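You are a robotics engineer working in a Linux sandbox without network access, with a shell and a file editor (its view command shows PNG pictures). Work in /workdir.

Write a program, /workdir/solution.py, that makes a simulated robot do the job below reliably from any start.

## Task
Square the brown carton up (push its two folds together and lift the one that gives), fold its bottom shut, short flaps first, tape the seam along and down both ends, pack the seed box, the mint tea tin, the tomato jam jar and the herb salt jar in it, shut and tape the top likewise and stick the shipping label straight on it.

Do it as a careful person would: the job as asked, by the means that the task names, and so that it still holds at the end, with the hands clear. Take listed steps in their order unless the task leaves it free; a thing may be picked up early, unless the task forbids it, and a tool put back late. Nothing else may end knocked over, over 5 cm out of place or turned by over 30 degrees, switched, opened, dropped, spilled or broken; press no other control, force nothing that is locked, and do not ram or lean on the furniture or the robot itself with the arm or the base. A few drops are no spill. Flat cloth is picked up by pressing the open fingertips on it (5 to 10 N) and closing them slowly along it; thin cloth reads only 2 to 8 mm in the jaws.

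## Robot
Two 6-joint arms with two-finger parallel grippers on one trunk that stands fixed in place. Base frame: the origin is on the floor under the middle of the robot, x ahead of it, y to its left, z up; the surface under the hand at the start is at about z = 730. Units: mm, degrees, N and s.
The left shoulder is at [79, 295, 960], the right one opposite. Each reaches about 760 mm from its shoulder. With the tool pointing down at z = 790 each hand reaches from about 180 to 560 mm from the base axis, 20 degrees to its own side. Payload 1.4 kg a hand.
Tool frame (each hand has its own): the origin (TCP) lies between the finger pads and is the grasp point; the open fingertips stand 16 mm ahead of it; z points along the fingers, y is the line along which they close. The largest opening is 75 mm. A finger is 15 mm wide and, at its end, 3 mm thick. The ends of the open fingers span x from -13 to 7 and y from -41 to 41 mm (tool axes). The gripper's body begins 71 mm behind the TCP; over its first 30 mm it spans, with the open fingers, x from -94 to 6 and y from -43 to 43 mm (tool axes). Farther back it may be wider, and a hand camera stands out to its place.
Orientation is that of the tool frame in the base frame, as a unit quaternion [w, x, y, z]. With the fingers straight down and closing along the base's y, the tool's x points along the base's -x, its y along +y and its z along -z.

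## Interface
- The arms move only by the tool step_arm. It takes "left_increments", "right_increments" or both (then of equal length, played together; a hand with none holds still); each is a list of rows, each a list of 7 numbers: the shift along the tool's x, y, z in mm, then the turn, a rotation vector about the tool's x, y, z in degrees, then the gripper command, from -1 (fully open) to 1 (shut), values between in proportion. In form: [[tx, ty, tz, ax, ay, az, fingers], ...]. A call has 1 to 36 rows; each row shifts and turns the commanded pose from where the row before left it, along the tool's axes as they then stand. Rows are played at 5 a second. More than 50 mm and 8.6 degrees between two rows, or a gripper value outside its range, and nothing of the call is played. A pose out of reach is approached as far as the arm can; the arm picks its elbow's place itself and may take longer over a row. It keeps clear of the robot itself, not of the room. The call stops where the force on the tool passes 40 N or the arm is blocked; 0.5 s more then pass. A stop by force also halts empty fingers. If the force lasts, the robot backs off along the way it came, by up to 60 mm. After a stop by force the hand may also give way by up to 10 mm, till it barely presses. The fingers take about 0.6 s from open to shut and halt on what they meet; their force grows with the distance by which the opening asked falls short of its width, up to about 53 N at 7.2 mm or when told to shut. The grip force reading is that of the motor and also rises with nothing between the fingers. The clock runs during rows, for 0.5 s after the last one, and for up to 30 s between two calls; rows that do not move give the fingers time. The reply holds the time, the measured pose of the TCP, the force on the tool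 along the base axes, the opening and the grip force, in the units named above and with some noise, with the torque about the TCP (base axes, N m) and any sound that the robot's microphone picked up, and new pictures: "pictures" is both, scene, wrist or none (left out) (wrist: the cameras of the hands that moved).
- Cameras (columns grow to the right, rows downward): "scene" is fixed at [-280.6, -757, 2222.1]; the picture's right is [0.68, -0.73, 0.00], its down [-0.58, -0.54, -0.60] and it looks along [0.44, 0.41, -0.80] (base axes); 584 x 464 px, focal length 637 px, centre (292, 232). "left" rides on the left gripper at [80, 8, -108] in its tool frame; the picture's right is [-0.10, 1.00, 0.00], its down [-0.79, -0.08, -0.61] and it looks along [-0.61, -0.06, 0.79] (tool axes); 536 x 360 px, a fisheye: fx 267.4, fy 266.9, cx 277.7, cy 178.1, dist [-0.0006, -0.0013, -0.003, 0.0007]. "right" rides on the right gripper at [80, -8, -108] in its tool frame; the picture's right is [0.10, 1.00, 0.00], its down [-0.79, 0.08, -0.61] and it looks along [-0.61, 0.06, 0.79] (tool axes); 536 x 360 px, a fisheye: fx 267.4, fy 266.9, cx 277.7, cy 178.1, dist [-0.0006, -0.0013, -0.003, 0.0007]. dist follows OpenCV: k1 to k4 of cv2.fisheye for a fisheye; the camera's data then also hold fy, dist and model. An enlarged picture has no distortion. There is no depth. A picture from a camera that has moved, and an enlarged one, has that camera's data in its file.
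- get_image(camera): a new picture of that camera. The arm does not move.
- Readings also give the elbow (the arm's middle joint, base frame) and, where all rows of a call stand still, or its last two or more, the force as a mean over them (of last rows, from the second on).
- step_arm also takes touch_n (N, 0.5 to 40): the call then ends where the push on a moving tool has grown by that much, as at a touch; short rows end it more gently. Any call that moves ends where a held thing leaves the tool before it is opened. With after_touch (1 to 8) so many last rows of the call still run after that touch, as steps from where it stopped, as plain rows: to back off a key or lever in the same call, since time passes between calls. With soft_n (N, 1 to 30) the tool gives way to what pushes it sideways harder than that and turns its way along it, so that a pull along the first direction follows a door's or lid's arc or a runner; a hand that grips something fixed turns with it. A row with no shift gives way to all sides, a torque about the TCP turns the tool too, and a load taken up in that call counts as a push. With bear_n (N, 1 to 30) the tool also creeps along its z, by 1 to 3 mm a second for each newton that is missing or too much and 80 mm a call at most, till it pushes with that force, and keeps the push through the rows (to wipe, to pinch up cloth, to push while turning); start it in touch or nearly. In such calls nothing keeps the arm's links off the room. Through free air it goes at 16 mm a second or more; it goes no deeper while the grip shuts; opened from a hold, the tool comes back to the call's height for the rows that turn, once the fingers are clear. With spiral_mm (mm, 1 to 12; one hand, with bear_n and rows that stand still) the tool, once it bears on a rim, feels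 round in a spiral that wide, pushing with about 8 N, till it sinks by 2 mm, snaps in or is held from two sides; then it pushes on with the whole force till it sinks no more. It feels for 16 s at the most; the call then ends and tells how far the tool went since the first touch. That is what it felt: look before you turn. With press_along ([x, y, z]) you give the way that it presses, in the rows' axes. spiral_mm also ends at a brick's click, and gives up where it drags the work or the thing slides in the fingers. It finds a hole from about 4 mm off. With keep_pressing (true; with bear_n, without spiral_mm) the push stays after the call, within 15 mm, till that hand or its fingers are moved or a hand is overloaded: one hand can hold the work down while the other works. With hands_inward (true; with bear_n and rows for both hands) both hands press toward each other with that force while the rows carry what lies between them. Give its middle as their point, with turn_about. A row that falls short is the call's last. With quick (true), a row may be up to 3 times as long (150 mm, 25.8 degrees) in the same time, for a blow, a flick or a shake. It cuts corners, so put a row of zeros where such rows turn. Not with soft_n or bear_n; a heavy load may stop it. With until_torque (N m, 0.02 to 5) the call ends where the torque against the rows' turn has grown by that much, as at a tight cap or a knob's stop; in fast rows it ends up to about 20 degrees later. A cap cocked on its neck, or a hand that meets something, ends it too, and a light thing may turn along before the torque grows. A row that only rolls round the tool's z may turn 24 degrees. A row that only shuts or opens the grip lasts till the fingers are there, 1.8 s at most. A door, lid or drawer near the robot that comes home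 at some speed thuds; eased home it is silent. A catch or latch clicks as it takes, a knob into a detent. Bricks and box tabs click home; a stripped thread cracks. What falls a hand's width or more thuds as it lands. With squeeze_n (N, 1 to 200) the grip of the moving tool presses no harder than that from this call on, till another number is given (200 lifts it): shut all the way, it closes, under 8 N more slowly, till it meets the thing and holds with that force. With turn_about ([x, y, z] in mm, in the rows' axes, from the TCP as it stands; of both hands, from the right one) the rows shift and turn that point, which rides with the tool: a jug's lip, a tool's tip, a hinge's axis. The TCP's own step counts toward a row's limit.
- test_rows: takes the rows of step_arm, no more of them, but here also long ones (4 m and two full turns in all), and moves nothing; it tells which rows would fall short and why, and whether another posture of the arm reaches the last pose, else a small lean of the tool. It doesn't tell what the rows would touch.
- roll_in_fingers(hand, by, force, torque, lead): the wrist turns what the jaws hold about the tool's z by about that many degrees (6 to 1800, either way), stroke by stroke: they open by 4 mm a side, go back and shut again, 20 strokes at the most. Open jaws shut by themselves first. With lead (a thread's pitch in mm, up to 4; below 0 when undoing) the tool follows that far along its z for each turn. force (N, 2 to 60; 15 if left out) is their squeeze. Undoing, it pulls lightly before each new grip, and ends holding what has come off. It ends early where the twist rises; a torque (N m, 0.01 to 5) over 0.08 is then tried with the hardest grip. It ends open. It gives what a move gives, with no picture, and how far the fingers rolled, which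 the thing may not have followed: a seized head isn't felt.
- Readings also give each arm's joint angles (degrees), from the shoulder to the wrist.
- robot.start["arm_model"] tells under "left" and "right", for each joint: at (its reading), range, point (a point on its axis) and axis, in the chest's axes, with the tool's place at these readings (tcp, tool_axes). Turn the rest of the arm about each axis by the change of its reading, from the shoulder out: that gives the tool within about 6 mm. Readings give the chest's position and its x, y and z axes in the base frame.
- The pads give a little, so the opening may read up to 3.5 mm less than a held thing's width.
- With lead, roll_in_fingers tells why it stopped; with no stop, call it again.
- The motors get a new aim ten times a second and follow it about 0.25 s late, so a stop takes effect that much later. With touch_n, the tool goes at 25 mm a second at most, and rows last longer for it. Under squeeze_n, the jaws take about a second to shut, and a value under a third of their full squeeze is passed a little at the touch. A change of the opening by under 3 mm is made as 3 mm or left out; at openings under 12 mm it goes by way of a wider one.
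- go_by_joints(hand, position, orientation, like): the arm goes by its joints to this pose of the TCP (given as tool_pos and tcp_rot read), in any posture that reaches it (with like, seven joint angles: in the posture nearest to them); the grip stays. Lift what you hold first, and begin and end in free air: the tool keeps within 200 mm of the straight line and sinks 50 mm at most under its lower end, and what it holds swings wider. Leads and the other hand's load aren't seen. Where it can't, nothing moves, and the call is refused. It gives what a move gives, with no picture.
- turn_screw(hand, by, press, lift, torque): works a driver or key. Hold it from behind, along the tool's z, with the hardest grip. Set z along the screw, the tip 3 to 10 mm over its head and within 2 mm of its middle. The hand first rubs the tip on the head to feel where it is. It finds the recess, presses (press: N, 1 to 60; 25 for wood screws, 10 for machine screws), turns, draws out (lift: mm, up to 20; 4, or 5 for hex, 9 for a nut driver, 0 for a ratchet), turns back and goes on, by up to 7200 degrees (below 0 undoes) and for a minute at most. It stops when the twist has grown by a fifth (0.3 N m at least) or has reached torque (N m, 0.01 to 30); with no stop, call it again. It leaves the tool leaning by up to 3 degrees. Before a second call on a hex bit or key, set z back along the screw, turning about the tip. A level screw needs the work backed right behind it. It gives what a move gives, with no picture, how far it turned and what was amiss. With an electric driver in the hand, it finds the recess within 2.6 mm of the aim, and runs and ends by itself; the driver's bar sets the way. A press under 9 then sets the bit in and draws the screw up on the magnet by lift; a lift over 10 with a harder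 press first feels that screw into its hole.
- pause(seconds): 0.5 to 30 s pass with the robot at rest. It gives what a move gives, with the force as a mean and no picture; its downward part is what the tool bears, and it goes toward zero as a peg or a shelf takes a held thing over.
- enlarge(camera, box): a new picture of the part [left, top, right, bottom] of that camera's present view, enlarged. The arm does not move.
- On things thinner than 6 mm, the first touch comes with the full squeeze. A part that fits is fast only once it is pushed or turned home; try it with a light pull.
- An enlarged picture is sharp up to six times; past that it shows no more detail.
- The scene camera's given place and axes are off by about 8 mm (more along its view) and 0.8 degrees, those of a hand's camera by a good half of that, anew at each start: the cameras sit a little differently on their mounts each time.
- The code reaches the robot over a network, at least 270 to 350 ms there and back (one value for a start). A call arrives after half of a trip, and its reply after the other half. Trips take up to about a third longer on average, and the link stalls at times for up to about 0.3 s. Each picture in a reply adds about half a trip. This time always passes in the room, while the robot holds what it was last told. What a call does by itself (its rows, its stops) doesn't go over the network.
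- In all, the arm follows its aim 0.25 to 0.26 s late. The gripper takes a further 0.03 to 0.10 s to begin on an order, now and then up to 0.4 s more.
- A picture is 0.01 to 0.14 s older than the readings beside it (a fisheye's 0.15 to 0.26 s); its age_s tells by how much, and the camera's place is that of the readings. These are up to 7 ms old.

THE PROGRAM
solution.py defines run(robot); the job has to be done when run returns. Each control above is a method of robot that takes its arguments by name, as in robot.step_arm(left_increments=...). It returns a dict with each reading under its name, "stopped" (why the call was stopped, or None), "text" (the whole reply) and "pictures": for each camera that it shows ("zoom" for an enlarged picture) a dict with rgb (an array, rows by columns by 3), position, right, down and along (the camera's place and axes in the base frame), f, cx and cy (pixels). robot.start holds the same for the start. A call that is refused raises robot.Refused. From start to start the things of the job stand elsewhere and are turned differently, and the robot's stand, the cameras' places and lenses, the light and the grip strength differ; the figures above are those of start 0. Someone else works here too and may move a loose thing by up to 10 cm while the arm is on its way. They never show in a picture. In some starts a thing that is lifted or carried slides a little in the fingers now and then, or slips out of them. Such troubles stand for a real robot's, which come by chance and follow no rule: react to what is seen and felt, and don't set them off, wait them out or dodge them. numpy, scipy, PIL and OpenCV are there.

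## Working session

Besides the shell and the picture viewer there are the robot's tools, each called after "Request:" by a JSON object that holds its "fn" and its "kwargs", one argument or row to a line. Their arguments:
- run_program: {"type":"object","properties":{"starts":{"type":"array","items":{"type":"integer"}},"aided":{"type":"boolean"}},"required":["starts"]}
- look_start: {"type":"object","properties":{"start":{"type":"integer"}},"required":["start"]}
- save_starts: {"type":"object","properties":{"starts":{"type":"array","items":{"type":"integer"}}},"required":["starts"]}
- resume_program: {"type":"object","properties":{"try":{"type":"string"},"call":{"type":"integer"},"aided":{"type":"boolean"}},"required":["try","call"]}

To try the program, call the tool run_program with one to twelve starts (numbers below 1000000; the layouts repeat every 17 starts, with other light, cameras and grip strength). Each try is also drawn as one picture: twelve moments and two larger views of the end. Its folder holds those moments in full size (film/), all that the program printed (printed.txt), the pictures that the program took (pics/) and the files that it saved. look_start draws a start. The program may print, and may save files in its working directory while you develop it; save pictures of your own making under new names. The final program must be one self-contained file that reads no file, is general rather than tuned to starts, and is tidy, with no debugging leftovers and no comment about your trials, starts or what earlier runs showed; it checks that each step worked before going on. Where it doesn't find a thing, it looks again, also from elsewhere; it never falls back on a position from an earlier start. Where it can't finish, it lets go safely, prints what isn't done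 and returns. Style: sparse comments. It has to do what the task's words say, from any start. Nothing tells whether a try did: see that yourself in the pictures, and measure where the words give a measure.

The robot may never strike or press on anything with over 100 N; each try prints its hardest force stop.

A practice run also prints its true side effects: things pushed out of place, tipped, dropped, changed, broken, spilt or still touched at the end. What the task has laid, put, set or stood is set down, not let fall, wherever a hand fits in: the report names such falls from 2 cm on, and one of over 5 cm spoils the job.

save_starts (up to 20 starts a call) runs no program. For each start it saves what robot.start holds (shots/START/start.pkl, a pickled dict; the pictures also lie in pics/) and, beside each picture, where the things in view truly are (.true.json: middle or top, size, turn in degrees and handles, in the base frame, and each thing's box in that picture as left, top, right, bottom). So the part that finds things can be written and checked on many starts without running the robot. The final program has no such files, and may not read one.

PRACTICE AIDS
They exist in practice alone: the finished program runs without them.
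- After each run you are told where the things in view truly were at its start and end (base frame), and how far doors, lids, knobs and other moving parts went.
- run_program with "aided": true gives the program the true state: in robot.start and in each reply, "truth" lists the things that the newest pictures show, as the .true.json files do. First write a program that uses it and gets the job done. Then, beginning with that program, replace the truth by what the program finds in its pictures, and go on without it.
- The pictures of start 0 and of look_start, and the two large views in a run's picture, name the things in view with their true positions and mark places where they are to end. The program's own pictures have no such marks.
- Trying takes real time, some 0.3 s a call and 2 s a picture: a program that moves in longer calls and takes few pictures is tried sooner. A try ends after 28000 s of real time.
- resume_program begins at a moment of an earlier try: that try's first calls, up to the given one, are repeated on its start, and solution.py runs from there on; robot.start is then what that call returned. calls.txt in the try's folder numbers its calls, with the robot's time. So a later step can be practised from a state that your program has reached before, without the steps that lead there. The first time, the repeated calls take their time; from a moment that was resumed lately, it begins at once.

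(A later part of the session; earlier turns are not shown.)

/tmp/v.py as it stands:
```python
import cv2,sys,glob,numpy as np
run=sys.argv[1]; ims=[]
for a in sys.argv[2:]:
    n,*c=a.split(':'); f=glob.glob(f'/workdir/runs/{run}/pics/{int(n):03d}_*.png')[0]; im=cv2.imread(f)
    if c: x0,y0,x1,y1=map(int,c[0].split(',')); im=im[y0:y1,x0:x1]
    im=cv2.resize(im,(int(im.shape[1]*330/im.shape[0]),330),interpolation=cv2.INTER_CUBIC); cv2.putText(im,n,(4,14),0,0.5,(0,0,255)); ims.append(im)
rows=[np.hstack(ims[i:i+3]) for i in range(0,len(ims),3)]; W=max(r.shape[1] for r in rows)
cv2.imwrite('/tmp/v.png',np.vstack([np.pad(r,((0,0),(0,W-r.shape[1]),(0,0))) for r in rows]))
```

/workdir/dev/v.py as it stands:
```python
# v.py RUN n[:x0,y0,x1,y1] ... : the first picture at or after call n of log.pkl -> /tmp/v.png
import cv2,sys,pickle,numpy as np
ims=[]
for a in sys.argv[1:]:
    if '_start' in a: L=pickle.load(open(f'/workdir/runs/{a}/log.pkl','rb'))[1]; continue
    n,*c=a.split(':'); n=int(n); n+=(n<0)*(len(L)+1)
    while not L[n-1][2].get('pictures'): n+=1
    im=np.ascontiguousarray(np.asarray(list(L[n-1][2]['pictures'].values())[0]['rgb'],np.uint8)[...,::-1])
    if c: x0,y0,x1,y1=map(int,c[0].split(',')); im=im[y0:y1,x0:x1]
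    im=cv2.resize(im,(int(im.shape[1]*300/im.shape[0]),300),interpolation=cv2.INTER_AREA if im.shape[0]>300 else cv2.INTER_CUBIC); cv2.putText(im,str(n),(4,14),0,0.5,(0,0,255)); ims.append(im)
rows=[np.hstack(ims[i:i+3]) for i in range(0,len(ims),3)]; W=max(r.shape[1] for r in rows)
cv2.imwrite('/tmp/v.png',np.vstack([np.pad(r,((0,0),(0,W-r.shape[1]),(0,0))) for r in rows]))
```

```bash
cd /workdir; cat src/h_items.py src/j_tape.py src/k_job.py
```

```text
# ---------------------------------------------------------------- the items

UNDER = block((0, 1500), (-1000, 1000), (600, TABLE - 9))
FLOOR = TABLE + 2 * CARD
HOLDS = [(tilt, depth) for depth in (16, 10) for tilt in (0, 10, -10, 22, -20, 35, -28, 45, 53)]
SLOTS = {SEED: ((8,), (0, 8, -8)), JAM: ((0,), (-74, -80)), TIN: ((0,), (74, 78)), SALT: ((-16,), (0, 8, -8))}
Transfer = namedtuple('Transfer', 'ease hand tilt z pick put level', defaults=[None] * 6)


def size_of(parts):
    return np.ptp(corners_of(parts), axis=0)


def bearing_of(hand, place):
    return np.degrees(np.arctan2(place[1] - 300 * SIDE[hand], place[0] - 60))


def grip_azimuths(parts, yaw):
    """The directions in which the hand may lean with its jaws across the thing's narrow side."""
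    length, width, _ = size_of(parts)
    if len(parts[0].outline) > 4 and abs(parts[0].T[2, 2]) > 0.9:
        return list(range(0, 360, 15))
    return [yaw + turn for turn in (0, 180) * int(width < length + 3) + (90, 270) * int(length < width + 3)]


def grips(hand, spot, z, tilt, lifts):
    """Poses over the spot (x, y, azimuth); high up the tool leans outwards, as the wrist must."""
    across = rot(Z, bearing_of(hand, spot)) @ Y
    return [pose((*spot[:2], z + up), rot(across, -max(up - 90, 0) / 7) @ pointing(spot[2], tilt)) for up in lifts]


def lifts_over(level):
    return (0, 20, 45, 75) + (110, 150, 190) * (level > TABLE)


def reaching(hand, C, x, y, azimuth, z, tilt, lifts):
    return grips(hand, planar(C @ frame(x, y, azimuth)), z, tilt, lifts)


PACKING = Task([
    Reach('right', lambda C, _: [T for k in ((76, -90, FLOOR + 48, -28), (-76, 90, FLOOR + 48, -28), (0, 90, FLOOR + 20, 0)) for T in reaching('right', C, 0, *k, (0, 75, 190))], (0,), 60),
    *(Reach(h, lambda C, azimuth, h=h: reaching(h, C, -20, 195, azimuth, TABLE + 45, 0, (0, 75)), (0, 45, -45), 75) for h in SIDE), *CARRYING.values(),
], (0, -8, 8), ys=(-119, 255))


class Handling(Planning):
    def free_spots(self, name, taken=EMPTY):
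        """Places on bare table with room for an item and for the fingers around it."""
        return [s for s in self.vacant(self.ground, name, 62) if not len(taken) or spacing(np.array([(*s[:2], TABLE + 30, 58)]), taken) > 0]

    def picks(self, name, hand, place, plan, floor=-np.inf):
        shape = self.known[name].parts
        azimuths = sorted(grip_azimuths(shape, place[2]), key=lambda a: abs(wrap(a - bearing_of(hand, place))))
        reach = Reach(hand, lambda _, spot: grips(hand, spot, TABLE + plan.z, plan.tilt, (0, 35, 75)),
                      [(*place[:2], a) for a in azimuths], min(size_of(shape)[:2].min() + 20, 75))
        return self.ease(reach, None, self.obstacles(name) + [UNDER], floor)

    def puts(self, name, hand, spots, level):
        """For each way to hold the item, the best of the spots to set it down on."""
        size, plans = size_of(self.known[name].parts), []
        for k, (tilt, depth) in enumerate(HOLDS):
            z = max(size[2] - depth, 20)
            reach = Reach(hand, lambda _, spot: grips(hand, spot, level + z, tilt, lifts_over(level)), spots, size[:2].min() + 7)
            easy, put = self.ease(reach, None, self.obstacles(name) + [UNDER], max([p.ease - 3 for p in plans], default=-np.inf) if level > TABLE else 0)
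            if put is not None:
                plans.append(Transfer(easy - 0.04 * k, hand, tilt, z, None, put, level))
        return sorted(plans, key=lambda plan: -plan.ease)

    def with_pick(self, name, plans):
        best = Transfer(-np.inf)
        for plan in plans:
            if plan.ease > best.ease:
                easy, pick = self.picks(name, plan.hand, self.known[name].place, plan, best.ease)
                best = best if pick is None else plan._replace(ease=min(easy, plan.ease), pick=pick)
        return best

    def find_again(self, name, views, hand):
        """Find a thing at its known place, near it, or else anywhere."""
        old = self.known[name]
        seen = examine(old.parts, old.place, views)
        if seen.score < 0.42:
            views = views + self.look(hand, around(old.place, 120, 40) + 30 * Z, 2, (260, 380))
            seen = max(examine(old.parts, old.place, views), self.search(name, views, around(old.place, 150), True), key=lambda s: s.score)
        return self.note(name, seen) if seen.score > 0.4 else self.seek(name, views, True)

    def transfer(self, name, plan):
        """Carry an item as planned; False if it is not where the plan took it to be."""
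        hand, arm, old = plan.hand, self.arms[plan.hand], self.known[name]
        size, width = size_of(old.parts), size_of(old.parts)[:2].min()
        self.park(OTHER[hand])
        self.travel(hand, grips(hand, plan.pick, TABLE + plan.z, plan.tilt, [75])[0], min(width + 20, 75), hold=2)
        self.find_again(name, [self.view(hand)], hand)
        seen = self.known[name]
        azimuth = min(grip_azimuths(seen.parts, seen.place[2]), key=lambda a: abs(wrap(a - plan.pick[2])))
        if seen.parts is not old.parts or distance((*seen.place[:2], wrap(azimuth - plan.pick[2])), (*plan.pick[:2], 0)) > 20:
            return False
        pick = grips(hand, (*seen.place[:2], azimuth), TABLE + plan.z, plan.tilt, (0, 40, 75))
        if gap(arm.now(), pick[-1])[0] > 30:
            self.travel(hand, pick[-1])
        put = grips(hand, plan.put, plan.level + plan.z, plan.tilt, lifts_over(plan.level))
        self.move(**{hand: pick[1::-1]}, mm=14, hold=2)
        self.jaws(hand, 0, hold=4, squeeze_n=30)
        middle = apply(inv(pick[0]), corners_of(self.things.pop(name)).mean(0))
        try:
            self.check_grip(hand, width)
            arm.carried = np.array([(*middle, size.max() / 2 + 5)])
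            self.move(**{hand: pick[-1]}, mm=15)
            self.travel(hand, put[-1], hold=1, speed=0.8)
            self.check_grip(hand, width)
            self.move(**{hand: put[:0:-1]}, mm=15, hold=1)
            self.move(**{hand: put[0]}, mm=6, hold=2)
        except Trouble:
            self.known[name] = seen._replace(place=vec(*self.tip(hand)[:2], 0), score=0)
            self.jaws(hand, width + 7, hold=2)
            arm.release()
            self.rise(hand, by=max(put[-1][2, 3] - self.tip(hand, 0 * Z)[2], 0))
            raise
        self.jaws(hand, width + 7)
        arm.release()
        self.known[name] = seen._replace(place=vec(*plan.put[:2], seen.place[2] + plan.put[2] - azimuth))
        self.things[name] = placed(seen.parts, frame(*self.known[name].place, plan.level))
        self.move(**{hand: put[1:]}, mm=18)
        return True

    def check_grip(self, hand, width):
        if abs(self.width(hand) + 1 - width) > 6:
            raise Slipped(f'the jaws read {self.width(hand)} mm')

    def draw_near(self, name):
        """Drag an item that is too far off to be gripped, with a fingertip on its top."""
        seen, parts, ways = self.known[name], self.obstacles(name), []
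        top = vec(*seen.place[:2], TABLE + size_of(seen.parts)[2])

        def stroke(toward, turn, tilt, roll, short):
            R, back = pointing(toward, tilt, roll), rot(Z, toward + turn) @ -X
            return [touch(pose(), top + short * rot(Z, toward) @ -X + way * back + up * Z, R, TIP, drag * back - force * Z)
                    for way, up, force, drag in ((0, 55, 0, 0), (0, 0, 0, 0), (0, 0, 6, 0), (80, 0, 6, 3), (80, 0, 0, 0), (80, 55, 0, 0))]

        for hand, turn in itertools.product(SIDE, (0, 20, -20, 40, -40)):
            toward = bearing_of(hand, top)
            options = list(itertools.product([toward], [turn], (45, 55, 65), (90, -90), (0, 10)))
            easy, option = self.ease(Reach(hand, lambda _, o: stroke(*o), options), None, parts)
            lane = np.array([(*apply(frame(*top[:2], toward + turn), (-way, 0, 15)), 38) for way in (40, 80)])
            ways.append((min(easy, clearance(lane, parts) / 2) - abs(turn) / 40, hand, option))
        _, hand, option = max(ways)
        aims = stroke(*option)
        self.park(OTHER[hand])
        self.travel(hand, aims[0], 0)
        self.move(**{hand: aims[1:3]}, mm=8, hold=2)
        self.move(**{hand: aims[3:]}, mm=7)
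        self.note(name, seen._replace(place=vec(*apply(aims[3].T, TIP)[:2], seen.place[2])))
        self.jaws(hand, 75, hold=0)
        self.find_again(name, self.look(hand, around(self.known[name].place, 60, 30) + 20 * Z), hand)

    def bring(self, name, choose):
        """Make the transfers that choose() plans until it plans none."""
        for _ in range(10):
            if self.known[name].score == 0:
                self.recover(name)
            plan = choose()
            if plan is None:
                return
            try:
                if plan.pick is None or plan.ease < -1:
                    self.draw_near(name)
                elif self.transfer(name, plan) and plan.level > TABLE:
                    self.packed[name] = plan
            except Trouble as trouble:
                print(f'{name}: {trouble}')
        raise Trouble(f'the {name} could not be moved')

    def recover(self, name):
        """Find an item that fell."""
        place = self.known[name].place
        self.seek(name, self.look('left' if place[1] > 0 else 'right', around(place, 120, 40) + 20 * Z, 2), True)

    def clear_room(self):
        taken = self.work_room()

        def choose():
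            if clearance(taken, self.things[name]) > 10:
                return None
            near = sorted(self.free_spots(name, taken), key=lambda s: np.linalg.norm(s[:2] - self.known[name].place[:2]))
            spots = [(*s[:2], bearing_of('left', s) + turn) for s in near[:40:2] for turn in (0, 50, -50)]
            return self.with_pick(name, self.puts(name, 'left', spots, TABLE))

        for name in sorted(ITEMS, key=lambda n: -self.known[n].place[1]):
            self.bring(name, choose)

    def hand_over(self, name, packing):
        """The left hand's transfer to a spot from which the right hand can pack the item."""
        offset, spots = grip_azimuths(self.known[name].parts, 0)[0], []
        for s in sorted(self.free_spots(name), key=lambda s: np.hypot(s[0] - 60, s[1] + 300) + 0.3 * np.hypot(s[0] - 60, s[1] - 300))[:60]:
            for azimuth in bearing_of('left', s) + vec(0, 45, -45):
                if len(spots) < 24 and self.picks(name, 'right', (*s[:2], azimuth - offset), packing, 5)[1]:
                    spots.append((*s[:2], azimuth))
        return self.with_pick(name, self.puts(name, 'left', spots, TABLE))

    def shove(self, name):
        """Push the packed item against the back wall with the shut fingers."""
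        plan, across = self.packed[name], self.crease_frame()[:3, 0]
        down = lambda x, *lifts: [shifted(T, x * across) for T in grips('right', plan.put, FLOOR + 26, plan.tilt, lifts)]
        self.move(right=down(-36, 150, 110, 75, 40), openings={'right': [0]})
        self.move(right=down(-36, 0), mm=12, hold=1)
        self.move(right=down(17, 0), mm=8, hold=2)
        self.move(right=down(-8, 0, 75, 110, 150, 190))
        self.things[name] = placed(self.things[name], pose(44 * across))

    def pack(self):
        def choose():
            if name in self.packed:
                return None
            spots = [(*s[:2], self.box[2] + side + turn) for s in apply(frame(*self.box[:3]), grid(*SLOTS[name])) for side in (90, -90) for turn in (0, 10, -10)]
            plans = self.puts(name, 'right', spots, FLOOR)
            direct = self.with_pick(name, plans)
            return direct if direct.ease > min(plans[0].ease - 0.7, ENOUGH) else self.hand_over(name, plans[0])

        for name in SLOTS:
            self.bring(name, choose)
            if name == SEED:
                self.shove(name)


# ---------------------------------------------------------------- tape

GUN_WEIGHT, GUN_CENTRE, HANDLE = 4.5, vec(10, 0, 29), 22


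def gun_grip(tilt):
    """The grip for moving the gun about on the table, with the camera towards the handle's end."""
    return pose((-70, -17, 27), pointing(0, tilt))


def gun_reach(grip_of, options, *frames):
    return Reach('right', lambda _, o: [shifted(G @ grip_of(o), up * Z) for G in frames for up in (0, 80)], options, 50)


class Taping(Building):
    def take_gun(self, grip):
        """Grip the gun where it lies; False if it is not where it was taken to be."""
        G = frame(*self.known['gun'].place)
        self.travel('right', shifted(G @ grip, 85 * Z), 60, hold=2)
        old, self.heard = self.known['gun'].place, []
        G = self.find_again('gun', self.glance(corners_of(self.things['gun']), ['right']), 'right')
        if distance(self.known['gun'].place, old) > 20:
            return False
        self.move(right=[shifted(G @ grip, 40 * Z), G @ grip], mm=15, hold=2)
        self.jaws('right', 45, 35, 27, 20, 10, 0, squeeze_n=200)
        self.check_grip('right', HANDLE)
        del self.things['gun']
        self.grip = grip
        self.right.load, self.right.carried = [(GUN_WEIGHT * Z, apply(inv(grip), GUN_CENTRE))], balls_at(inv(grip), GUN_BALLS)
        return True

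    def lay_gun(self, place):
        T = frame(*place) @ self.grip
        self.move(right=shifted(T, 12 * Z), mm=15, hold=1)
        self.move(right=T, mm=5, hold=1)
        self.check_grip('right', HANDLE)
        self.right.release()
        self.move(right=T, hold=1)
        self.jaws('right', 55)
        self.note('gun', Seen(GUN, vec(*place), 1))
        self.move(right=shifted(T, 85 * Z), mm=18)

    def shift_gun(self, place):
        G, goal = frame(*self.known['gun'].place), frame(*place)
        grip = gun_grip(self.ease(gun_reach(gun_grip, (0, 12, 24, 34), G, goal), None, self.obstacles('gun'))[1])
        if self.take_gun(grip):
            self.move(right=shifted(self.right.now(), 15 * Z), mm=8)
            self.lay_gun(place)

    def ready_place(self):
        """Where the gun has to lie to be taken with the camera towards its roller, as taping needs."""
        here, parts, best = self.known['gun'].place, self.obstacles('gun'), (-np.inf, None)
        G = frame(*here)
        places = [planar(shifted(G @ frame(-20, 0, wrap(yaw - here[2]), 0) @ pose(20 * X), (dx, dy, 0)))
                  for dx, dy, yaw in grid(range(-150, 91, 30), range(-60, 121, 30), range(0, 81, 8))]
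        for place in [here] + sorted(places, key=lambda p: distance(p, here)):
            cost, F = distance(place, here) / 80 + 3 * (place is not here), frame(*place)
            least = min(AMPLE, clearance(balls_at(F, GUN_BALLS), parts) / 3, (place[0] - self.edge - 75) / 3, (place[1] - self.gun_home[1] + 45) / 3)
            for reach in (gun_reach(lambda _: GUN_GRIP, [0], F), gun_reach(gun_grip, (0, 12, 24, 34), F))[:1 + (place is not here)]:
                if least - cost > best[0]:
                    least = min(least, self.ease(reach, None, parts, best[0] + cost)[0])
            best = max(best, (least - cost, place), key=lambda b: b[0])
        return best[1]

    def gun_lost(self):
        place = apply(self.right.now() @ inv(self.grip), GUN_CENTRE)
        self.right.release()
        self.jaws('right', 60, hold=1)
        self.rise('right', by=max(TABLE + 150 - self.tip('right')[2], 20))
        self.seek('gun', self.look('right', around(place, 150, 50) + 20 * Z, 2, (300, 420)), True)

    def with_gun(self, action):
        """Repeat the action until it reports success, picking the gun up again if it falls."""
        for _ in range(6):
            try:
                if action():
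                    return
            except Slipped as slip:
                print(f'tape gun: {slip}')
                self.gun_lost()
        raise Trouble('the tape gun could not be handled')

    def fetch_gun(self):
        place = self.ready_place()
        if distance(place, self.known['gun'].place) > 1:
            return self.shift_gun(place)
        if self.take_gun(GUN_GRIP):
            self.gun_rest = self.known['gun'].place
            self.move(right=shifted(self.right.now(), 50 * Z), mm=12)
            self.travel('right', roller_at(self.crease_frame(), -185, -35, 115), hold=3, speed=0.7)
            self.check_grip('right', HANDLE)
            return True

    def return_gun(self):
        if len(self.right.carried):
            self.travel('right', shifted(frame(*self.gun_rest) @ self.grip, 50 * Z), speed=0.7)
            self.lay_gun(self.gun_rest)
        return True

    def gun_back_home(self):
        off = np.subtract(self.known['gun'].place, self.gun_home)
        if np.linalg.norm(off[:2]) < 20 and abs(wrap(off[2])) < 10:
            return True
        self.shift_gun(self.gun_home)
        self.find_again('gun', self.glance(corners_of(self.things['gun']), ['right']), 'right')

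    def hearing(self, sound):
        return any(sound in s for s in self.heard)

    def lay_tape(self):
        """One strip, up the right end, along the seam and down the left end; True if it ran through uncut."""
        C = self.crease_frame()
        tilt, way = self.option(BRIDGING, C), self.option(PINNING, C)
        roller = lambda y, z, slope, along=0, down=0: roller_at(C, y, z, slope, (along, -down), self.grip)
        reached = lambda: apply(inv(C), self.tip('right', apply(inv(self.grip), ROLLER)))[1:] - (0, CARD)
        self.travel('left', bridge(C, 75, tilt), 75)
        self.move(left=[bridge(C, 45, tilt), bridge(C, 22, tilt, 3)], mm=8)
        self.move(left=[bridge(C, 10, tilt, 10), bridge(C, 0, tilt, 21)], mm=6, hold=2, openings={'left': (70, 64, 58, 52, 46, 40)})
        self.move(right=roller(-150, -55, 120), mm=15, deg=4, hold=1)
        self.move(right=[roller(-130.5, -55, 120), roller(-130.5, -55, 120, 6)], mm=5, hold=2)
        self.heard = []
        self.move(right=roller(-130.5, -5, 115, 5), mm=8, deg=4)
        self.move(right=[roller(-118.5 - 12 * cos(a), 12 * sin(a), 115 - a / 6, 5 * cos(a), 8 * sin(a)) for a in (0, 20, 45, 70, 90)], mm=4, deg=4, hold=2)
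        self.move(right=[roller(y, 12, 85, 0, 9) for y in (-100, -70, -30)], mm=7, deg=3, hold=2)
        self.move(left=[bridge(C, 0, tilt), bridge(C, 45, tilt)], mm=12)
        self.move(left=corner_pin(C, 40, way), openings={'left': [0]})
        self.move(left=[corner_pin(C, 8, way), corner_pin(C, -2, way)], mm=8, hold=2)
        self.move(left=corner_pin(C, self.tip('left')[2] - C[2, 3] - CARD - 2, way, 11), mm=8, hold=1)
        self.move(right=[roller(35, 12, 70, 0, 8), roller(90, 11, 42, 0, 6)], mm=10, deg=4, hold=2)
        lag, level = reached() - (90, 0)
        for y in range(122, 160, 7):
            self.move(right=roller(y - lag, min(level, 12) + 3, 39, 0, 4), mm=6, hold=2)
            if reached()[1] < level - 5:
                break
        self.move(right=[roller(max(reached()[0], 132), -12, 39), roller(130, -14, 39, -4, 1)], mm=5, hold=2)
        self.move(right=roller(130, -45, 39, -5, 1), mm=5)
        whole, self.heard = self.hearing('rip') and not self.hearing('snap'), []
        self.move(right=roller(130, -58, 39, -5, 1), mm=5, hold=2)
        for slope in (54, 60, 66):
            self.move(right=roller(130, -58, slope, -5, 1), mm=5, deg=4, hold=2)
            if self.hearing('snap') or not whole:
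                break
        self.move(right=[roller(162, -50, slope), roller(162, 40, 75)], mm=15, deg=4)
        self.move(right=roller(-190, 45, 110), left=[corner_pin(C, 30, way), corner_pin(C, 70, way)])
        return whole

    def tape(self):
        for _ in range(3):
            self.settle(TAPING, TENT, SHUT)
            self.park('left')
            self.with_gun(self.fetch_gun)
            try:
                whole = self.lay_tape()
            except Trouble as trouble:
                whole = False
                self.back_off(trouble)
            self.park('left')
            self.with_gun(self.return_gun)
            self.locate_standing(self.box, SHUT, TENT)
            if whole and min(self.box[4], self.box[6]) > 80:
                return
        raise Trouble('the tape does not hold')


# ---------------------------------------------------------------- the label, and the whole job

LABEL_ARC = ((18, 55), (9, 35), (3, 15), (0, 2))


def label_press(F, x, up, force=0):
    return touch(F, (x, 0, up), pointing(0, 50), vec(7, 0, 16), (0, 0, -force))


def label_pin(F, up, azimuth, force=0):
    return touch(F, (42, 0, up), pointing(azimuth, 20), vec(7, 0, 16), (0, 0, -force))


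class Job(Taping):
    def __init__(self, robot):
        super().__init__(robot)
        self.packed = {}

    def get_ready(self):
        self.survey()
        self.box, self.gun_home = np.r_[self.known['carton'].place, 2], self.known['gun'].place
        self.clear_room()

    def stick_label(self):
        C = self.crease_frame()
        seat = lambda _, o: [label_pinch(label_seat(C, o[0]), o[1], *k) for k in ((18, 90), (0, 2), (-45, 30))] + [label_press(label_seat(C, o[0]), x, 0, 8) for x in (-45, 25)]
        side, tilt = self.option(Reach('left', seat, list(itertools.product((-1, 1), (63, 68, 58))), 10), C)
        self.travel('left', label_pinch(frame(*self.known['label'].place, TABLE + 75), tilt, -60, 60), 30, hold=2)
        views = [self.view('left')]
        found = fit(at(LABEL), self.known['label'].place, views, (15, 15, 12), (18, 8, 3), 6, 'dark')
        F, P = frame(*found.values, TABLE + 75), label_seat(C, side)
        self.move(left=label_pinch(F, tilt, -35, 5), hold=1)
        self.move(left=label_pinch(F, tilt), mm=8, hold=2)
        self.jaws('left', 0, hold=4, squeeze_n=200)
        self.move(left=label_pinch(F, tilt, 0, 40), mm=5)
        self.move(left=label_pinch(F, tilt, 0, 125), mm=10)
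        self.move(left=label_pinch(P, tilt, 18, 100), hold=3)
        self.move(left=[label_pinch(P, tilt, *k) for k in LABEL_ARC], mm=4, hold=2)
        azimuth = self.option(Reach('right', lambda _, a: [label_pin(P, 50, a), label_pin(P, 0, a, 8)], (120, 90, 150, 60)), C)
        self.travel('right', label_pin(P, 50, azimuth), 0)
        self.move(right=[label_pin(P, 0, azimuth), label_pin(P, 0, azimuth, 10)], mm=8, hold=1)
        self.move(left=label_pinch(P, tilt, 0, 7), hold=3, openings={'left': [10]})
        self.move(left=label_pinch(P, tilt, -25, 8), mm=4, hold=1)
        self.move(left=label_pinch(P, tilt, -45, 40), mm=8)
        self.move(right=label_pin(P, 70, azimuth), mm=12)
        self.park('right')
        self.move(left=label_press(P, -48, 25), openings={'left': [50]})
        for x in (-48, -20, 10, 45):
            self.move(left=[label_press(P, x, 12), label_press(P, x, 0), label_press(P, x, 0, 8), label_press(P, x, 0), label_press(P, x, 12)], mm=6)
        self.rise('left')

    def let_go(self):
        self.park(*SIDE)

    def steps(self):
        return [
            ('find the things and make room', self.get_ready),
            ('square the carton up', self.square_up),
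            ('stand it bottom up', self.stand_up),
            ('fold the bottom shut', self.fold_shut),
            ('tape the bottom', self.tape),
            ('turn the carton upright', self.turn_over),
            ('pack the items', lambda: (self.settle(PACKING, OPEN), self.pack())),
            ('fold the top shut', lambda: (self.locate_standing(self.box, OPEN, hands=['right']), self.fold_shut())),
            ('tape the top', self.tape),
            ('put the tape gun back', lambda: self.with_gun(self.gun_back_home)),
            ('stick the label on', self.stick_label),
        ]


def run(robot):
    job = Job(robot)
    steps = job.steps()
    try:
        while steps:
            steps[0][1]()
            del steps[0]
    except (Trouble, robot.Refused) as trouble:
        print(f'Stopped: {trouble}. Not done: {", ".join(what for what, _ in steps)}.')
    job.let_go()
```

```bash
cd /workdir; cat src/c_vision.py; cat dev/wrap.py dev/d.sh dev/rep.py
```

```text
# ---------------------------------------------------------------- pictures

# Hue (degrees), saturation and brightness, once the table is made white.
COLOURS = {
    'plain': ((-180, 180), (0, 0.24), (0.33, 9)),
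    'card': ((14, 44), (0.27, 1), (0.1, 9)),
    'yellow': ((36, 70), (0.3, 1), (0.2, 9)),
    'gold': ((32, 70), (0.25, 1), (0.12, 9)),
    'red': ((-25, 14), (0.4, 1), (0.1, 9)),
    'green': ((58, 150), (0.25, 1), (0.1, 9)),
    'blue': ((-170, -110), (0.3, 1), (0.08, 9)),
    'tape': ((14, 42), (0.6, 1), (0.15, 9)),
    'dark': ((-180, 180), (0, 0.6), (0, 0.48)),
    'white': ((-180, 180), (0, 0.24), (0.62, 9)),
}


class View:
    """One picture with its camera; a hand's camera follows the calibration of its arm."""

    def __init__(self, picture, arm=None, robot_balls=(), correction=pose()):
        self.T = correction @ pose(picture['position'], axes(np.asarray(picture['along']), np.asarray(picture['right'])))
        self.f, self.centre = vec(picture['f'], picture.get('fy', picture['f'])), vec(picture['cx'], picture['cy']) - 0.5
        self.lens = np.r_[picture['dist'][::-1], 1] if picture.get('model') == 'fisheye' else None
        self.arm, self.rgb, self.maps = arm, np.asarray(picture['rgb'], np.float32), {}
        if arm:
            self.q = arm.solve(self.T @ inv(arm.mount))[0]
            self.sag = arm.sag(self.q)
            self.follow()
        self.seen = self.unhidden(robot_balls)
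        self.balance()

    def follow(self):
        self.T = self.arm.true(self.q, self.sag) @ self.arm.camera

    def project(self, points):
        q = apply(inv(self.T), points)
        if self.lens is None:
            return q[..., :2] / np.maximum(q[..., 2:], 1e-3) * self.f + self.centre
        r = np.maximum(np.linalg.norm(q[..., :2], axis=-1, keepdims=True), 1e-9)
        angle = np.minimum(np.arctan2(r, q[..., 2:]), 1.6)
        return q[..., :2] / r * angle * np.polyval(self.lens, angle ** 2) * self.f + self.centre

    def on_level(self, pixels, z):
        m = (pixels - self.centre) / self.f
        r = angle = np.maximum(np.linalg.norm(m, axis=-1, keepdims=True), 1e-9)
        if self.lens is None:
            angle = np.arctan(r)
        else:
            for _ in range(3):
                angle = r / np.polyval(self.lens, angle ** 2)
        ray = np.concatenate([m / r * np.sin(angle), np.cos(angle)], -1) @ self.T[:3, :3].T
        return self.T[:3, 3] + ray * (z - self.T[2, 3]) / np.minimum(ray[..., 2:], -1e-3)

    def unhidden(self, balls):
        height, width = self.rgb.shape[:2]
        seen = np.ones((height, width), np.float32)
        if self.lens is not None:
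            v, u = np.mgrid[:height, :width]
            seen[(np.hypot(u - self.centre[0], v - self.centre[1]) > self.f[0] * 0.98)] = 0
        for ball in balls:
            away = np.linalg.norm(ball[:3] - self.T[:3, 3])
            if away > 2 * ball[3] and (ball[:3] - self.T[:3, 3]) @ self.T[:3, 2] > 0.1 * away:
                radius = self.f[0] * np.arcsin(ball[3] / away) * 1.15 + 3
                cv2.circle(seen, self.project(ball[:3]).astype(int).tolist(), int(radius), 0, -1)
        if self.lens is None:
            for part in BODY:
                corners = part.corners()
                corners[:, 2] = corners[:, 2].clip(800, self.T[2, 3] - 300)
                cv2.fillConvexPoly(seen, cv2.convexHull(self.project(corners).clip(-2e4, 2e4).astype(np.int32)), 0)
        return seen

    def balance(self):
        v, u = np.mgrid[:self.rgb.shape[0]:4, :self.rgb.shape[1]:4]
        spot, colour = self.on_level(np.stack([u, v], -1), TABLE), self.rgb[::4, ::4]
        table = (abs(spot[..., 0] - 550) < 350) & (abs(spot[..., 1] + 150) < 550) & (self.seen[::4, ::4] > 0)
        colour = colour[table] if table.sum() > 200 else colour.reshape(-1, 3)
        least = colour.min(1)
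        white = np.median(colour[least >= 0.85 * np.percentile(least, 97)], 0)
        self.image = cv2.GaussianBlur(self.rgb, (0, 0), 0.6) / np.maximum(white, 1)
        self.hsv = cv2.cvtColor(self.image.astype(np.float32), cv2.COLOR_RGB2HSV)
        self.hsv[..., 0] = wrap(self.hsv[..., 0])

    def map(self, colour):
        """1 where the picture has one of the named colours."""
        if colour not in self.maps:
            found = [cv2.inRange(self.hsv, *map(tuple, np.transpose(COLOURS[c]).astype(float))) for c in colour.split()]
            self.maps[colour] = (np.max(found, 0) > 0) * self.seen
        return self.maps[colour]

    @staticmethod
    def sample(image, pixels):
        flat = pixels.reshape(-1, 2).astype(np.float32)
        padded = np.resize(flat, (len(flat) // 1000 + 1, 1000, 2))
        values = cv2.remap(image, padded, None, cv2.INTER_LINEAR).reshape(-1, *image.shape[2:])
        return values[:len(flat)].reshape(*pixels.shape[:-1], *image.shape[2:])

    def sees(self, points, image=None):
        near = self.arm is None or np.linalg.norm(points - self.T[:3, 3], axis=-1) < 620
        return self.sample(self.seen if image is None else image, self.project(points)) * near

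    def shows(self, colour, points):
        return self.sees(points, self.map(colour)), self.sees(points)


def share(views, colour, points):
    """For each point, the share of the views that see it in which it has the colour; nan if none does."""
    hits, seen = np.sum([v.shows(colour, points) for v in views], 0)
    return np.where(seen > 0.5, hits / np.maximum(seen, 0.5), np.nan)


def contour(parts, view, step):
    """Points on the outline of the parts as the view sees it: part index, point in that part, outward direction."""
    eye, found = view.T[:3, 3], []
    for index, part in enumerate(parts):
        normals, offsets = part.planes
        facing, n = normals @ eye > offsets, len(part.outline)
        low, high = (np.c_[part.outline, np.full(n, z)] for z in (part.z0, part.z1))
        local_eye, middle = apply(inv(part.T), eye), (low + high).mean(0) / 2
        for i in range(n):
            j = (i + 1) % n
            for a, b, neighbour in ((low[i], low[j], n), (high[i], high[j], n + 1), (low[j], high[j], j)):
                length = np.linalg.norm(b - a)
                if facing[i] != facing[neighbour] and length > 4:
                    out = unit(np.cross(b - a, a - local_eye))
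                    out = part.T[:3, :3] @ out * np.sign(out @ (a - middle))
                    count = int(length / step) + 1
                    found += [(index, *(a + (b - a) * (k + 0.5) / count), *out) for k in range(count)]
    found = np.array(found).reshape(-1, 7)
    index, local, out = found[:, 0].astype(int), found[:, 1:4], found[:, 4:]
    points = points_on(parts, index, local)
    beside = points + out * np.linalg.norm(points - eye, axis=1, keepdims=True) * 3 / view.f[0]
    keep = view.sees(beside) * view.sees(2 * points - beside) > 0.9
    for part, ray in itertools.product(parts, (beside - eye, points + 0.2 * out - eye)):
        keep &= ~part.blocks(eye, eye + 4 * ray)
    return index[keep], local[keep], out[keep]


def points_on(parts, index, local):
    T = np.array([p.T for p in parts])[index]
    return np.einsum('nij,nj->ni', T[:, :3, :3], local) + T[:, :3, 3]


class Edges:
    """Where a view shows the outline of the parts, sought up to so many mm to either side."""

    def __init__(self, parts, view, reach, step, around='plain'):
        self.view = view
        index, local, out = contour(parts, view, step)
        points = points_on(parts, index, local)
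        pixels = view.project(points)
        along = view.project(points + np.cross(out, unit(points - view.T[:3, 3]))) - pixels
        normal = unit(along[:, ::-1] * (-1, 1))
        scale = ((view.project(points + out) - pixels) * normal).sum(1)
        normal, scale = normal * np.sign(scale)[:, None], abs(scale)
        limit = np.maximum(reach * scale, 3)
        s = np.arange(-int(limit.max(initial=3)) - 4, int(limit.max(initial=3)) + 4.1, 0.5)
        line = pixels[:, None] + s[:, None] * normal[:, None]
        inside, colours = np.zeros(line.shape[:2]), np.array([parts[i].colour for i in index])
        for colour in set(colours):
            inside[colours == colour] = view.sample(view.map(colour), line[colours == colour])
        outside = view.sample(view.map(around), line)
        window = lambda a, shifts: sum(a[:, 8 + k:len(s) - 8 + k] for k in shifts) / len(shifts)
        score = window(inside, range(-6, -1)) * window(outside, range(2, 7)) * (abs(s[8:-8]) <= limit[:, None])
        good = score.max(1, initial=0) > 0.6
        at = s[8:-8][(np.where(score > 0.6, score - 0.3 * abs(s[8:-8]) / limit[:, None], -9)).argmax(1)]
        for _ in range(2):
            across = view.sample(view.image, pixels[:, None] + (at[:, None] + np.arange(-3.5, 3.6, 0.5))[..., None] * normal[:, None])
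            inner, outer = across[:, :3].mean(1, keepdims=True), across[:, -3:].mean(1, keepdims=True)
            mix = ((across[:, 3:-3] - outer) * (inner - outer)).sum(2) / np.maximum(((inner - outer) ** 2).sum(2), 1e-4)
            at = at + mix.clip(0, 1).sum(1) * 0.5 - 2.25
        beyond = len(s) // 2 + 5
        self.tried = (good | (inside[:, beyond] + outside[:, beyond] > 0.5)).sum()
        self.index, self.local, self.normal, self.scale = index[good], local[good], normal[good], scale[good]
        self.pixels = (pixels + at[:, None] * normal)[good]

    def errors(self, parts):
        return ((self.view.project(points_on(parts, self.index, self.local)) - self.pixels) * self.normal).sum(1)


Fit = namedtuple('Fit', 'values quality points doubt')


def fit(shape, guess, views, slack, reach=(25, 12, 5), step=10, around='plain', start=None):
    """Lay the outline of shape(values) on the views; quality is the share of it that they confirm."""
    guess, slack = np.array(guess, float), np.array(slack, float)
    values = guess if start is None else np.array(start, float)
    for r in reach:
        edges = [Edges(shape(values), v, r, step, around) for v in views]

        def misfit(v):
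            parts = shape(v)
            return np.concatenate([e.errors(parts) / np.hypot(1, e.scale) for e in edges] + [(v - guess) / slack])

        result = least_squares(misfit, values, loss='cauchy', f_scale=max(r / 4, 1), max_nfev=10, x_scale=slack)
        values = result.x
    close = sum((abs(e.errors(shape(values))) < 1 + 2.5 * e.scale).sum() for e in edges)
    doubt = np.sqrt(np.diag(np.linalg.inv(result.jac.T @ result.jac / 9 + np.diag(slack ** -2))))
    return Fit(values, close / max(sum(e.tried for e in edges), 1), close, doubt)


def filled(parts, views, spots, yaw):
    """How well the views show each part's colour inside it, with the parts set at the spots."""
    shares = []
    for p in parts:
        middle = p.outline.mean(0)
        inner = [middle + k * (c - middle) for c in p.outline[::max(len(p.outline) // 4, 1)] for k in (0.45, 0.8)]
        inner = apply(pose(R=rot(Z, yaw)) @ p.T, np.c_[inner, np.resize(np.linspace(p.z0, p.z1, 5)[1:4], len(inner))])
        shares.append(np.nan_to_num(share(views, p.colour, spots[:, None] + inner), nan=0.3).mean(1))
    return np.mean(np.sqrt(shares), 0) ** 2


def likely_places(parts, views, spots, yaws, count=3, apart=25):
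    """Where (x, y, yaw) on the table the views show the parts' colours inside them and bare table around."""
    hull = cv2.convexHull(corners_of(parts)[:, :2].astype(np.float32))[:, 0]
    ring = [a + t * (b - a) for a, b in zip(hull, np.roll(hull, -1, 0)) for t in np.arange(0, 1, 40 / np.linalg.norm(b - a))]
    ring = np.c_[ring + unit(ring - hull.mean(0)) * 14, np.zeros(len(ring))][::max(len(ring) // 16, 1)]
    found, places = [], []
    for yaw in yaws:
        score = filled(parts, views, spots, yaw)
        top = np.argsort(-score)[:max(len(spots) // 5, 40)]
        bare = np.nan_to_num(share(views, 'plain', spots[top, None] + ring @ rot(Z, yaw).T), nan=0.4).mean(1)
        found += [(s, *spot[:2], yaw) for s, spot in zip(score[top] * (1 + bare), spots[top])]
    for _, *place in sorted(found, reverse=True):
        if all(np.linalg.norm(np.subtract(place, p)) > apart for p in places):
            places.append(vec(*place))
            if len(places) == count:
                break
    return places


# ---------------------------------------------------------------- calibration

PEAKS = np.array([(5.5, -39, 15.2), (5.5, 39, 15.2)])


def fingertips(views):
    """Where a hand's pictures show the peaks of its open fingers."""
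    found = [[], []]
    for view, k in itertools.product(views, (0, 1)):
        u, v = view.project(apply(view.T @ inv(view.arm.mount), PEAKS[k])).astype(int)
        patch = cv2.resize(view.rgb[v - 26:v + 44, u - 26:u + 27], None, fx=4, fy=4, interpolation=cv2.INTER_CUBIC).max(2)
        dark = patch < (np.percentile(patch, 6) + np.percentile(patch[:40], 50)) / 2
        blobs = cv2.connectedComponents(dark.astype(np.uint8))[1]
        rows, columns = np.nonzero(blobs == np.bincount(blobs[-1], dark[-1]).argmax())
        if rows.min() > 8:
            found[k].append((vec(columns[rows < rows.min() + 8].mean(), rows.min()) + 0.5) / 4 - 26.5 + (u, v))
    return np.array([np.median(f, 0) if f else (np.nan, np.nan) for f in found])


def calibrate(arms, views, shape, guess):
    """Find the errors of both arms, and the place of a thing of known shape, from the hands' views of it."""
    spread = np.tile(np.repeat((4, 0.5, 1.2, 2.2, 5, 0.35), 3), 2)
    own = [[v for v in views if v.arm is arm] for arm in arms]
    peaks = [fingertips(v) for v in own]

    def use(values):
        for k, arm in enumerate(arms):
            arm.set_errors(values[18 * k:18 * k + 18])
        for view in views:
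            view.follow()
        return shape(values[36:])

    def misfit(values):
        parts = use(values)
        tips = [v.project(apply(v.T @ inv(v.arm.camera), PEAKS)) - p for (v, *_), p in zip(own, peaks)]
        return np.r_[np.concatenate([e.errors(parts) for e in edges]) * 0.4, np.nan_to_num(tips).ravel() * 0.6, values[:36] / spread / 2]

    values = np.r_[np.zeros(36), guess]
    for reach in (45, 25, 12, 6, 4, 3):
        parts = use(values)
        edges = [Edges(parts, view, reach, 10) for view in views]
        values = least_squares(misfit, values, loss='soft_l1', f_scale=max(reach / 25, 0.25), max_nfev=8, x_scale='jac').x
    parts = use(values)
    close = sum((abs(e.errors(parts)) < 2).sum() for e in edges)
    return Fit(values[36:], close / max(sum(e.tried for e in edges), 1), close, None)



# ---- development wrapper
import pickle, time, sys, copy, traceback, io, glob
np.set_printoptions(precision=1, suppress=True, linewidth=200)
DBG = None
def dbg(*a):
    global DBG
    DBG = DBG or open('dbg.txt', 'w')
    print(*a, file=DBG, flush=True)
def I(v): return '(' + ','.join('%.0f' % x for x in np.ravel(v)) + ')'
class Log:
    def __init__(s, robot):
        s.r, s.start, s.Refused, s.L, s.truth, s.clock = robot, robot.start, robot.Refused, [], {}, 0
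        s.note(robot.start)
    def note(s, r):
        s.clock = r.get('clock', s.clock)
        for t in r.get('truth', []): s.truth[t['name']] = {**t, 'n': len(s.L)}
    def __getattr__(s, n):
        def f(**k):
            r = getattr(s.r, n)(**k); s.L.append((n, k, r)); s.note(r); return r
        return f
class Pk(pickle.Pickler):
    def persistent_id(s, o):
        if isinstance(o, Part): return ('Part', o.outline, o.z0, o.z1, o.colour, o.T)
        if isinstance(o, Seen): return ('Seen', *o)
class Un(pickle.Unpickler):
    def persistent_load(s, p): return globals()[p[0]](*p[1:])
def state_of(j):
    d = {k: v for k, v in j.__dict__.items() if k not in ('robot', 'arms', 'left', 'right', 'blank', 'scene', 'reply', 'plan', 'measured', 'log') and not callable(v)}
    d['_arms'] = {h: dict(a.__dict__) for h, a in j.arms.items()}; d['_clock'] = j.reply['clock']; d['_scene'] = j.scene.T
    b = io.BytesIO(); Pk(b).dump(d); return b.getvalue()
def restore(j, b):
    d = Un(io.BytesIO(b)).load()
    for h, a in d.pop('_arms').items(): j.arms[h].__dict__.update(a)
    j.scene.T = d.pop('_scene'); j.__dict__.update(d)
def carton_truth(T):
    try:
        f, b, l = (T['brown carton' + n] for n in ('', ' back wall', ' left wall'))
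        return I((vec(*f['centre']) + b['centre']) / 2) + ' front' + I(f['centre']) + ' yaw%.0f sq%.0f ' % (f['yaw'] + 90, l['now']) + I([t['now'] for n, t in sorted(T.items()) if 'flap' in n])
    except Exception as e: return repr(e)
def instrument(j, g, shots=()):
    def where():
        return '<'.join(f'{f.name}:{f.lineno}' for f in traceback.extract_stack()[::-1] if f.filename.endswith('solution.py') and f.name not in ('play', 'move', 'both', 'where', 'wrapped', 'jaws', 'run', 'develop', '<lambda>', 'after_play', 'steps'))[:60]
    def hook(name, after):
        f = getattr(j, name)
        def wrapped(*a, **k):
            try: r = f(*a, **k)
            except Trouble as t:
                if name == 'play': dbg('!!', t); after_play(None, a, k)
                raise
            after(r, a, k); return r
        setattr(j, name, wrapped)
    def after_play(r, a, k):
        w = where(); t = j.reply['text']; extra = ' '.join(l[:90] for l in t.splitlines() if 'heard' in l or 'short by' in l)
        dbg(f'  {len(g.L)} t{g.clock:.0f} {w}', *[f'{h[0].upper()}{I(j.tip(h))} f{I(j.force(h))} w{j.width(h):.0f}' for h in a[0]], extra)
        if w.startswith('lay_tape') and 'right' in a[0]:
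            dbg('        roller', I(apply(inv(j.crease_frame()), j.tip('right', apply(inv(j.grip), ROLLER))) - CARD * Z))
        if any(w.startswith(s + ':') for s in shots) and 'carton' in j.things:
            j.overview(corners_of(j.things['carton'])); dbg('      pic', len(g.L), carton_truth(g.truth))
    def after_note(r, a, k):
        t = g.truth.get({'gun': 'red tape gun', 'label': 'shipping label', 'carton': 'brown carton'}.get(a[0], a[0]))
        dbg('NOTE', a[0], I(a[1].place), '%.2f' % a[1].score, t and f"true {I(t['centre'])} {t['yaw'] + 90:.0f}")
    hook('play', after_play); hook('note', after_note)
    hook('locate', lambda r, a, k: dbg('BOX', I(r), 'true', carton_truth(g.truth)))
    hook('place_for', lambda r, a, k: dbg('place_for', I(r)) if 'work_room' not in where() else 0)
    hook('option', lambda r, a, k: dbg('option', a[0].hand, r))
    hook('take_stock', lambda r, a, k: dbg('STOCK edge', j.edge, r))
    hook('transfer', lambda r, a, k: dbg('TRANSFER', r, a[0], a[1].hand, 'ease%.1f' % a[1].ease, a[1].tilt, I(a[1].pick), I(a[1].put)))
    def after_tape(r, a, k):
        if 'ends' in shots:
            for h in SIDE:
                j.look(h, apply(j.crease_frame(), grid((-30, 30), [123 * SIDE[h]], (-70, 0))), 1, (230, 330)); dbg('      pic', len(g.L), 'end', h)
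    hook('tape', after_tape)
    global fit, calibrate
    fit0, cal0 = fit, calibrate
    def fit(*a, **k):
        r = fit0(*a, **k)
        if 'locate' in where()[:24]: dbg('    fit', I(r.values), 'q%.2f n%d' % (r.quality, r.points), r.doubt, len(a[2]))
        return r
    def calibrate(*a):
        r = cal0(*a); dbg('CAL', r[:3], *[x.errors for x in a[0]]); return r
def develop(robot, FROM=None, stop=None, shots=(), steps=None):
    g = Log(robot); snaps, first, t0 = [], 0, time.time()
    if FROM:
        start0 = pickle.load(open(f'/workdir/runs/{FROM}/start.pkl', 'rb')); real = g.start; g.start = start0; j = Job(g)
        old = pickle.load(open(f'/workdir/runs/{FROM}/snaps.pkl', 'rb'))
        first, _, _, b = min(old, key=lambda s: abs(s[2] - real['clock'])); restore(j, b); j.take(real)
    else:
        j = Job(g); start0 = robot.start
    pickle.dump(start0, open('start.pkl', 'wb'))
    instrument(j, g, shots)
    try:
        for k, (what, step) in list(enumerate(steps(j) if steps else j.steps()))[first:stop]:
            call = max([i + 1 for i, c in enumerate(g.L) if c[0] == 'step_arm'], default=0)
            snaps.append((k, call, j.reply['clock'], state_of(j))); dbg('=====', k, what, 'call', call)
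            print(k, what[:14], f'c{call} t{g.clock:.0f}', end=' | ')
            step()
        snaps.append((k + 1, len(g.L), j.reply['clock'], state_of(j))); print('END')
    except Exception:
        dbg(traceback.format_exc()); print(traceback.format_exc()[-420:])
    try:
        j.let_go()
    finally:
        pickle.dump(snaps, open('snaps.pkl', 'wb')); pickle.dump((g.start, g.L), open('log.pkl', 'wb')); print(f't{g.clock:.0f} real {time.time() - t0:.0f}')
# d.sh RUN FROM_STEP [TO_STEP] [grep -v pattern]
sed -n "/^===== $2 /,/^===== ${3:-99} /p" /workdir/runs/$1/dbg.txt | grep -v "travel:${4:+\|$4}" | sed -E 's/<[a-z_]+:[0-9]*//g; s/<[a-z_]*//g; s/ hand out of reach, approached as far as the arm can//; s/ front\([-0-9,]*\)//' | cut -c1-${W:-150}
# offline access to a run: job(run, step) restores a snapshot; at(j, L, n) takes call n
__name__='x'
exec(open('/workdir/dev/off.py').read()); exec(open('/workdir/dev/wrap.py').read())
def job(run,step):
    r=R_(); r.start=pickle.load(open(f'/workdir/runs/{run}/start.pkl','rb')); j=Job(r); L=pickle.load(open(f'/workdir/runs/{run}/log.pkl','rb'))[1]
    restore(j,[s for s in pickle.load(open(f'/workdir/runs/{run}/snaps.pkl','rb')) if s[0]==step][0][3]); return j,L
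def goto(j,L,n):
    for name,k,rep in L[:n]:
        if name=='step_arm':
            j.take(rep)
            for h in SIDE:
                if h+'_increments' in k: j.arms[h].opening=(1-k[h+'_increments'][-1][6])*37.5
def views_at(j,L,*ns):
    V=[]
    for n in ns:
        goto(j,L,n); (c,p),=L[n-1][2]['pictures'].items(); V.append(j.view('scene' if c=='zoom' else c,p))
    return V
```

```bash
cd /workdir; nproc; free -g | head -2; ls runs/063_start13/pics | tail -30 | tr '\n' ' '; python3 dev/v.py 063_start13 267 269 332 334; W=170 sh dev/d.sh 063_start13 6 99 'fit \|hold_sides\|option' | tail -50
```

```text
2
               total        used        free      shared  buff/cache   available
Mem:               3           0           3           0           0           3
311_left.json 311_left.png 313_right.json 313_right.png 322_zoom.json 322_zoom.png 323_left.json 323_left.png 324_right.json 324_right.png 340_zoom.json 340_zoom.png 341_left.json 341_left.png 342_right.json 342_right.png 344_right.json 344_right.png 354_zoom.json 354_zoom.png 355_right.json 355_right.png 357_left.json 357_left.png 369_right.json 369_right.png 379_zoom.json 379_zoom.png 381_zoom.json 381_zoom.png   304 t885 settle:1693 L(406,-110,806) f(-2,7,1) w0 R(453,-338,805) f(1,-6,1) w0 
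  305 t888 settle:1694 L(406,-70,804) f(2,-2,-2) w0 R(461,-379,811) f(-3,3,0) w0 
BOX (424,-226,10,90,8,4,3,2) true (424,-234,782) yaw9 sq90 (90,5,90,2,90,1,90,1)
place_for (424,-226,10)
NOTE seed box (253,261,110) 0.69 true (259,257,745) -69
  312 t908 transfer:1383 L(248,261,736) f(0,0,1) w68 
  313 t910 transfer:1384 L(247,260,735) f(1,-0,0) w46 
  314 t913 transfer:1389 L(252,259,811) f(-0,0,-2) w46 
  316 t922 transfer:1392 L(216,-20,808) f(-0,1,1) w46 left: row 2 (row 2: the arm would meet
  317 t923 transfer:1393 L(217,-20,808) f(-0,1,0) w46 left: row 1 (row 1: the arm would meet
  318 t925 transfer:1400 L(216,-19,806) f(0,-1,0) w55 
  319 t926 transfer:1404 L(216,-19,805) f(0,-1,0) w55 left: row 1 (row 1: the arm would meet
TRANSFER True seed box left ease6.5 0 (254,262,381) (221,-20,-108)
NOTE seed box (217,-23,-376) 0.65 true (219,-29,745) 164
  323 t941 transfer:1383 R(223,-29,732) f(-1,-1,7) w68 
  324 t943 transfer:1384 R(219,-28,731) f(-1,-0,8) w46 
  325 t946 transfer:1389 R(225,-23,804) f(-0,1,-2) w46 
  327 t955 transfer:1392 R(439,-226,762) f(-0,1,1) w46 
  328 t957 transfer:1393 R(462,-219,749) f(-0,-0,4) w46 
  329 t959 transfer:1400 R(463,-219,749) f(-1,-0,4) w55 
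  330 t963 transfer:1404 R(439,-225,931) f(1,0,-1) w55 
TRANSFER True seed box right ease3.3 0 (221,-20,-288) (432,-225,110)
  331 t966 shove:1485 R(400,-230,794) f(3,-3,24) w0 
      pic 332 (395,-237,810) yaw11 sq90 (90,66,90,-7,90,1,90,1)
!! stopped in row 3 (right hand): the force on the tool passed its limit at 56 N (the readings are from after the stop); the commanded pose is now the measured one
  333 t968 shove:1486 R(404,-229,793) f(2,-1,15) w0 
      pic 334 (398,-236,808) yaw11 sq90 (90,68,90,-1,90,1,90,1)
Traceback (most recent call last):
  File "solution.py", line 2055, in develop
    step()
    ~~~~^^
  File "solution.py", line 1941, in >
    ('pack the items', lambda: (self.settle(PACKING, OPEN), self.pack())),
                                                            ~~~~~~~~~^^
  File "solution.py", line 1503, in pack
    self.shove(name)
    ~~~~~~~~~~^^^^^^
  File "solution.py", line 1486, in shove
    self.move(right=down(-36, 0), mm=12, hold=1)
    ~~~~~~~~~^^^^^^^^^^^^^^^^^^^^^^^^^^^^^^^^^^^
  File "solution.py", line 371, in move
    self.play({h: p + p[-1:] * hold for h, p in paths.items()}, openings)
    ~~~~~~~~~^^^^^^^^^^^^^^^^^^^^^^^^^^^^^^^^^^^^^^^^^^^^^^^^^^^^^^^^^^^^
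  File "solution.py", line 2005, in wrapped
    try: r = f(*a, **k)
             ~^^^^^^^^^
  File "solution.py", line 354, in play
    raise (Slipped if 'left the tool' in stopped else Trouble)(stopped)
>.Trouble: stopped in row 3 (right hand): the force on the tool passed its limit at 56 N (the readings are from after the stop); the commanded pose is now the measured on
```

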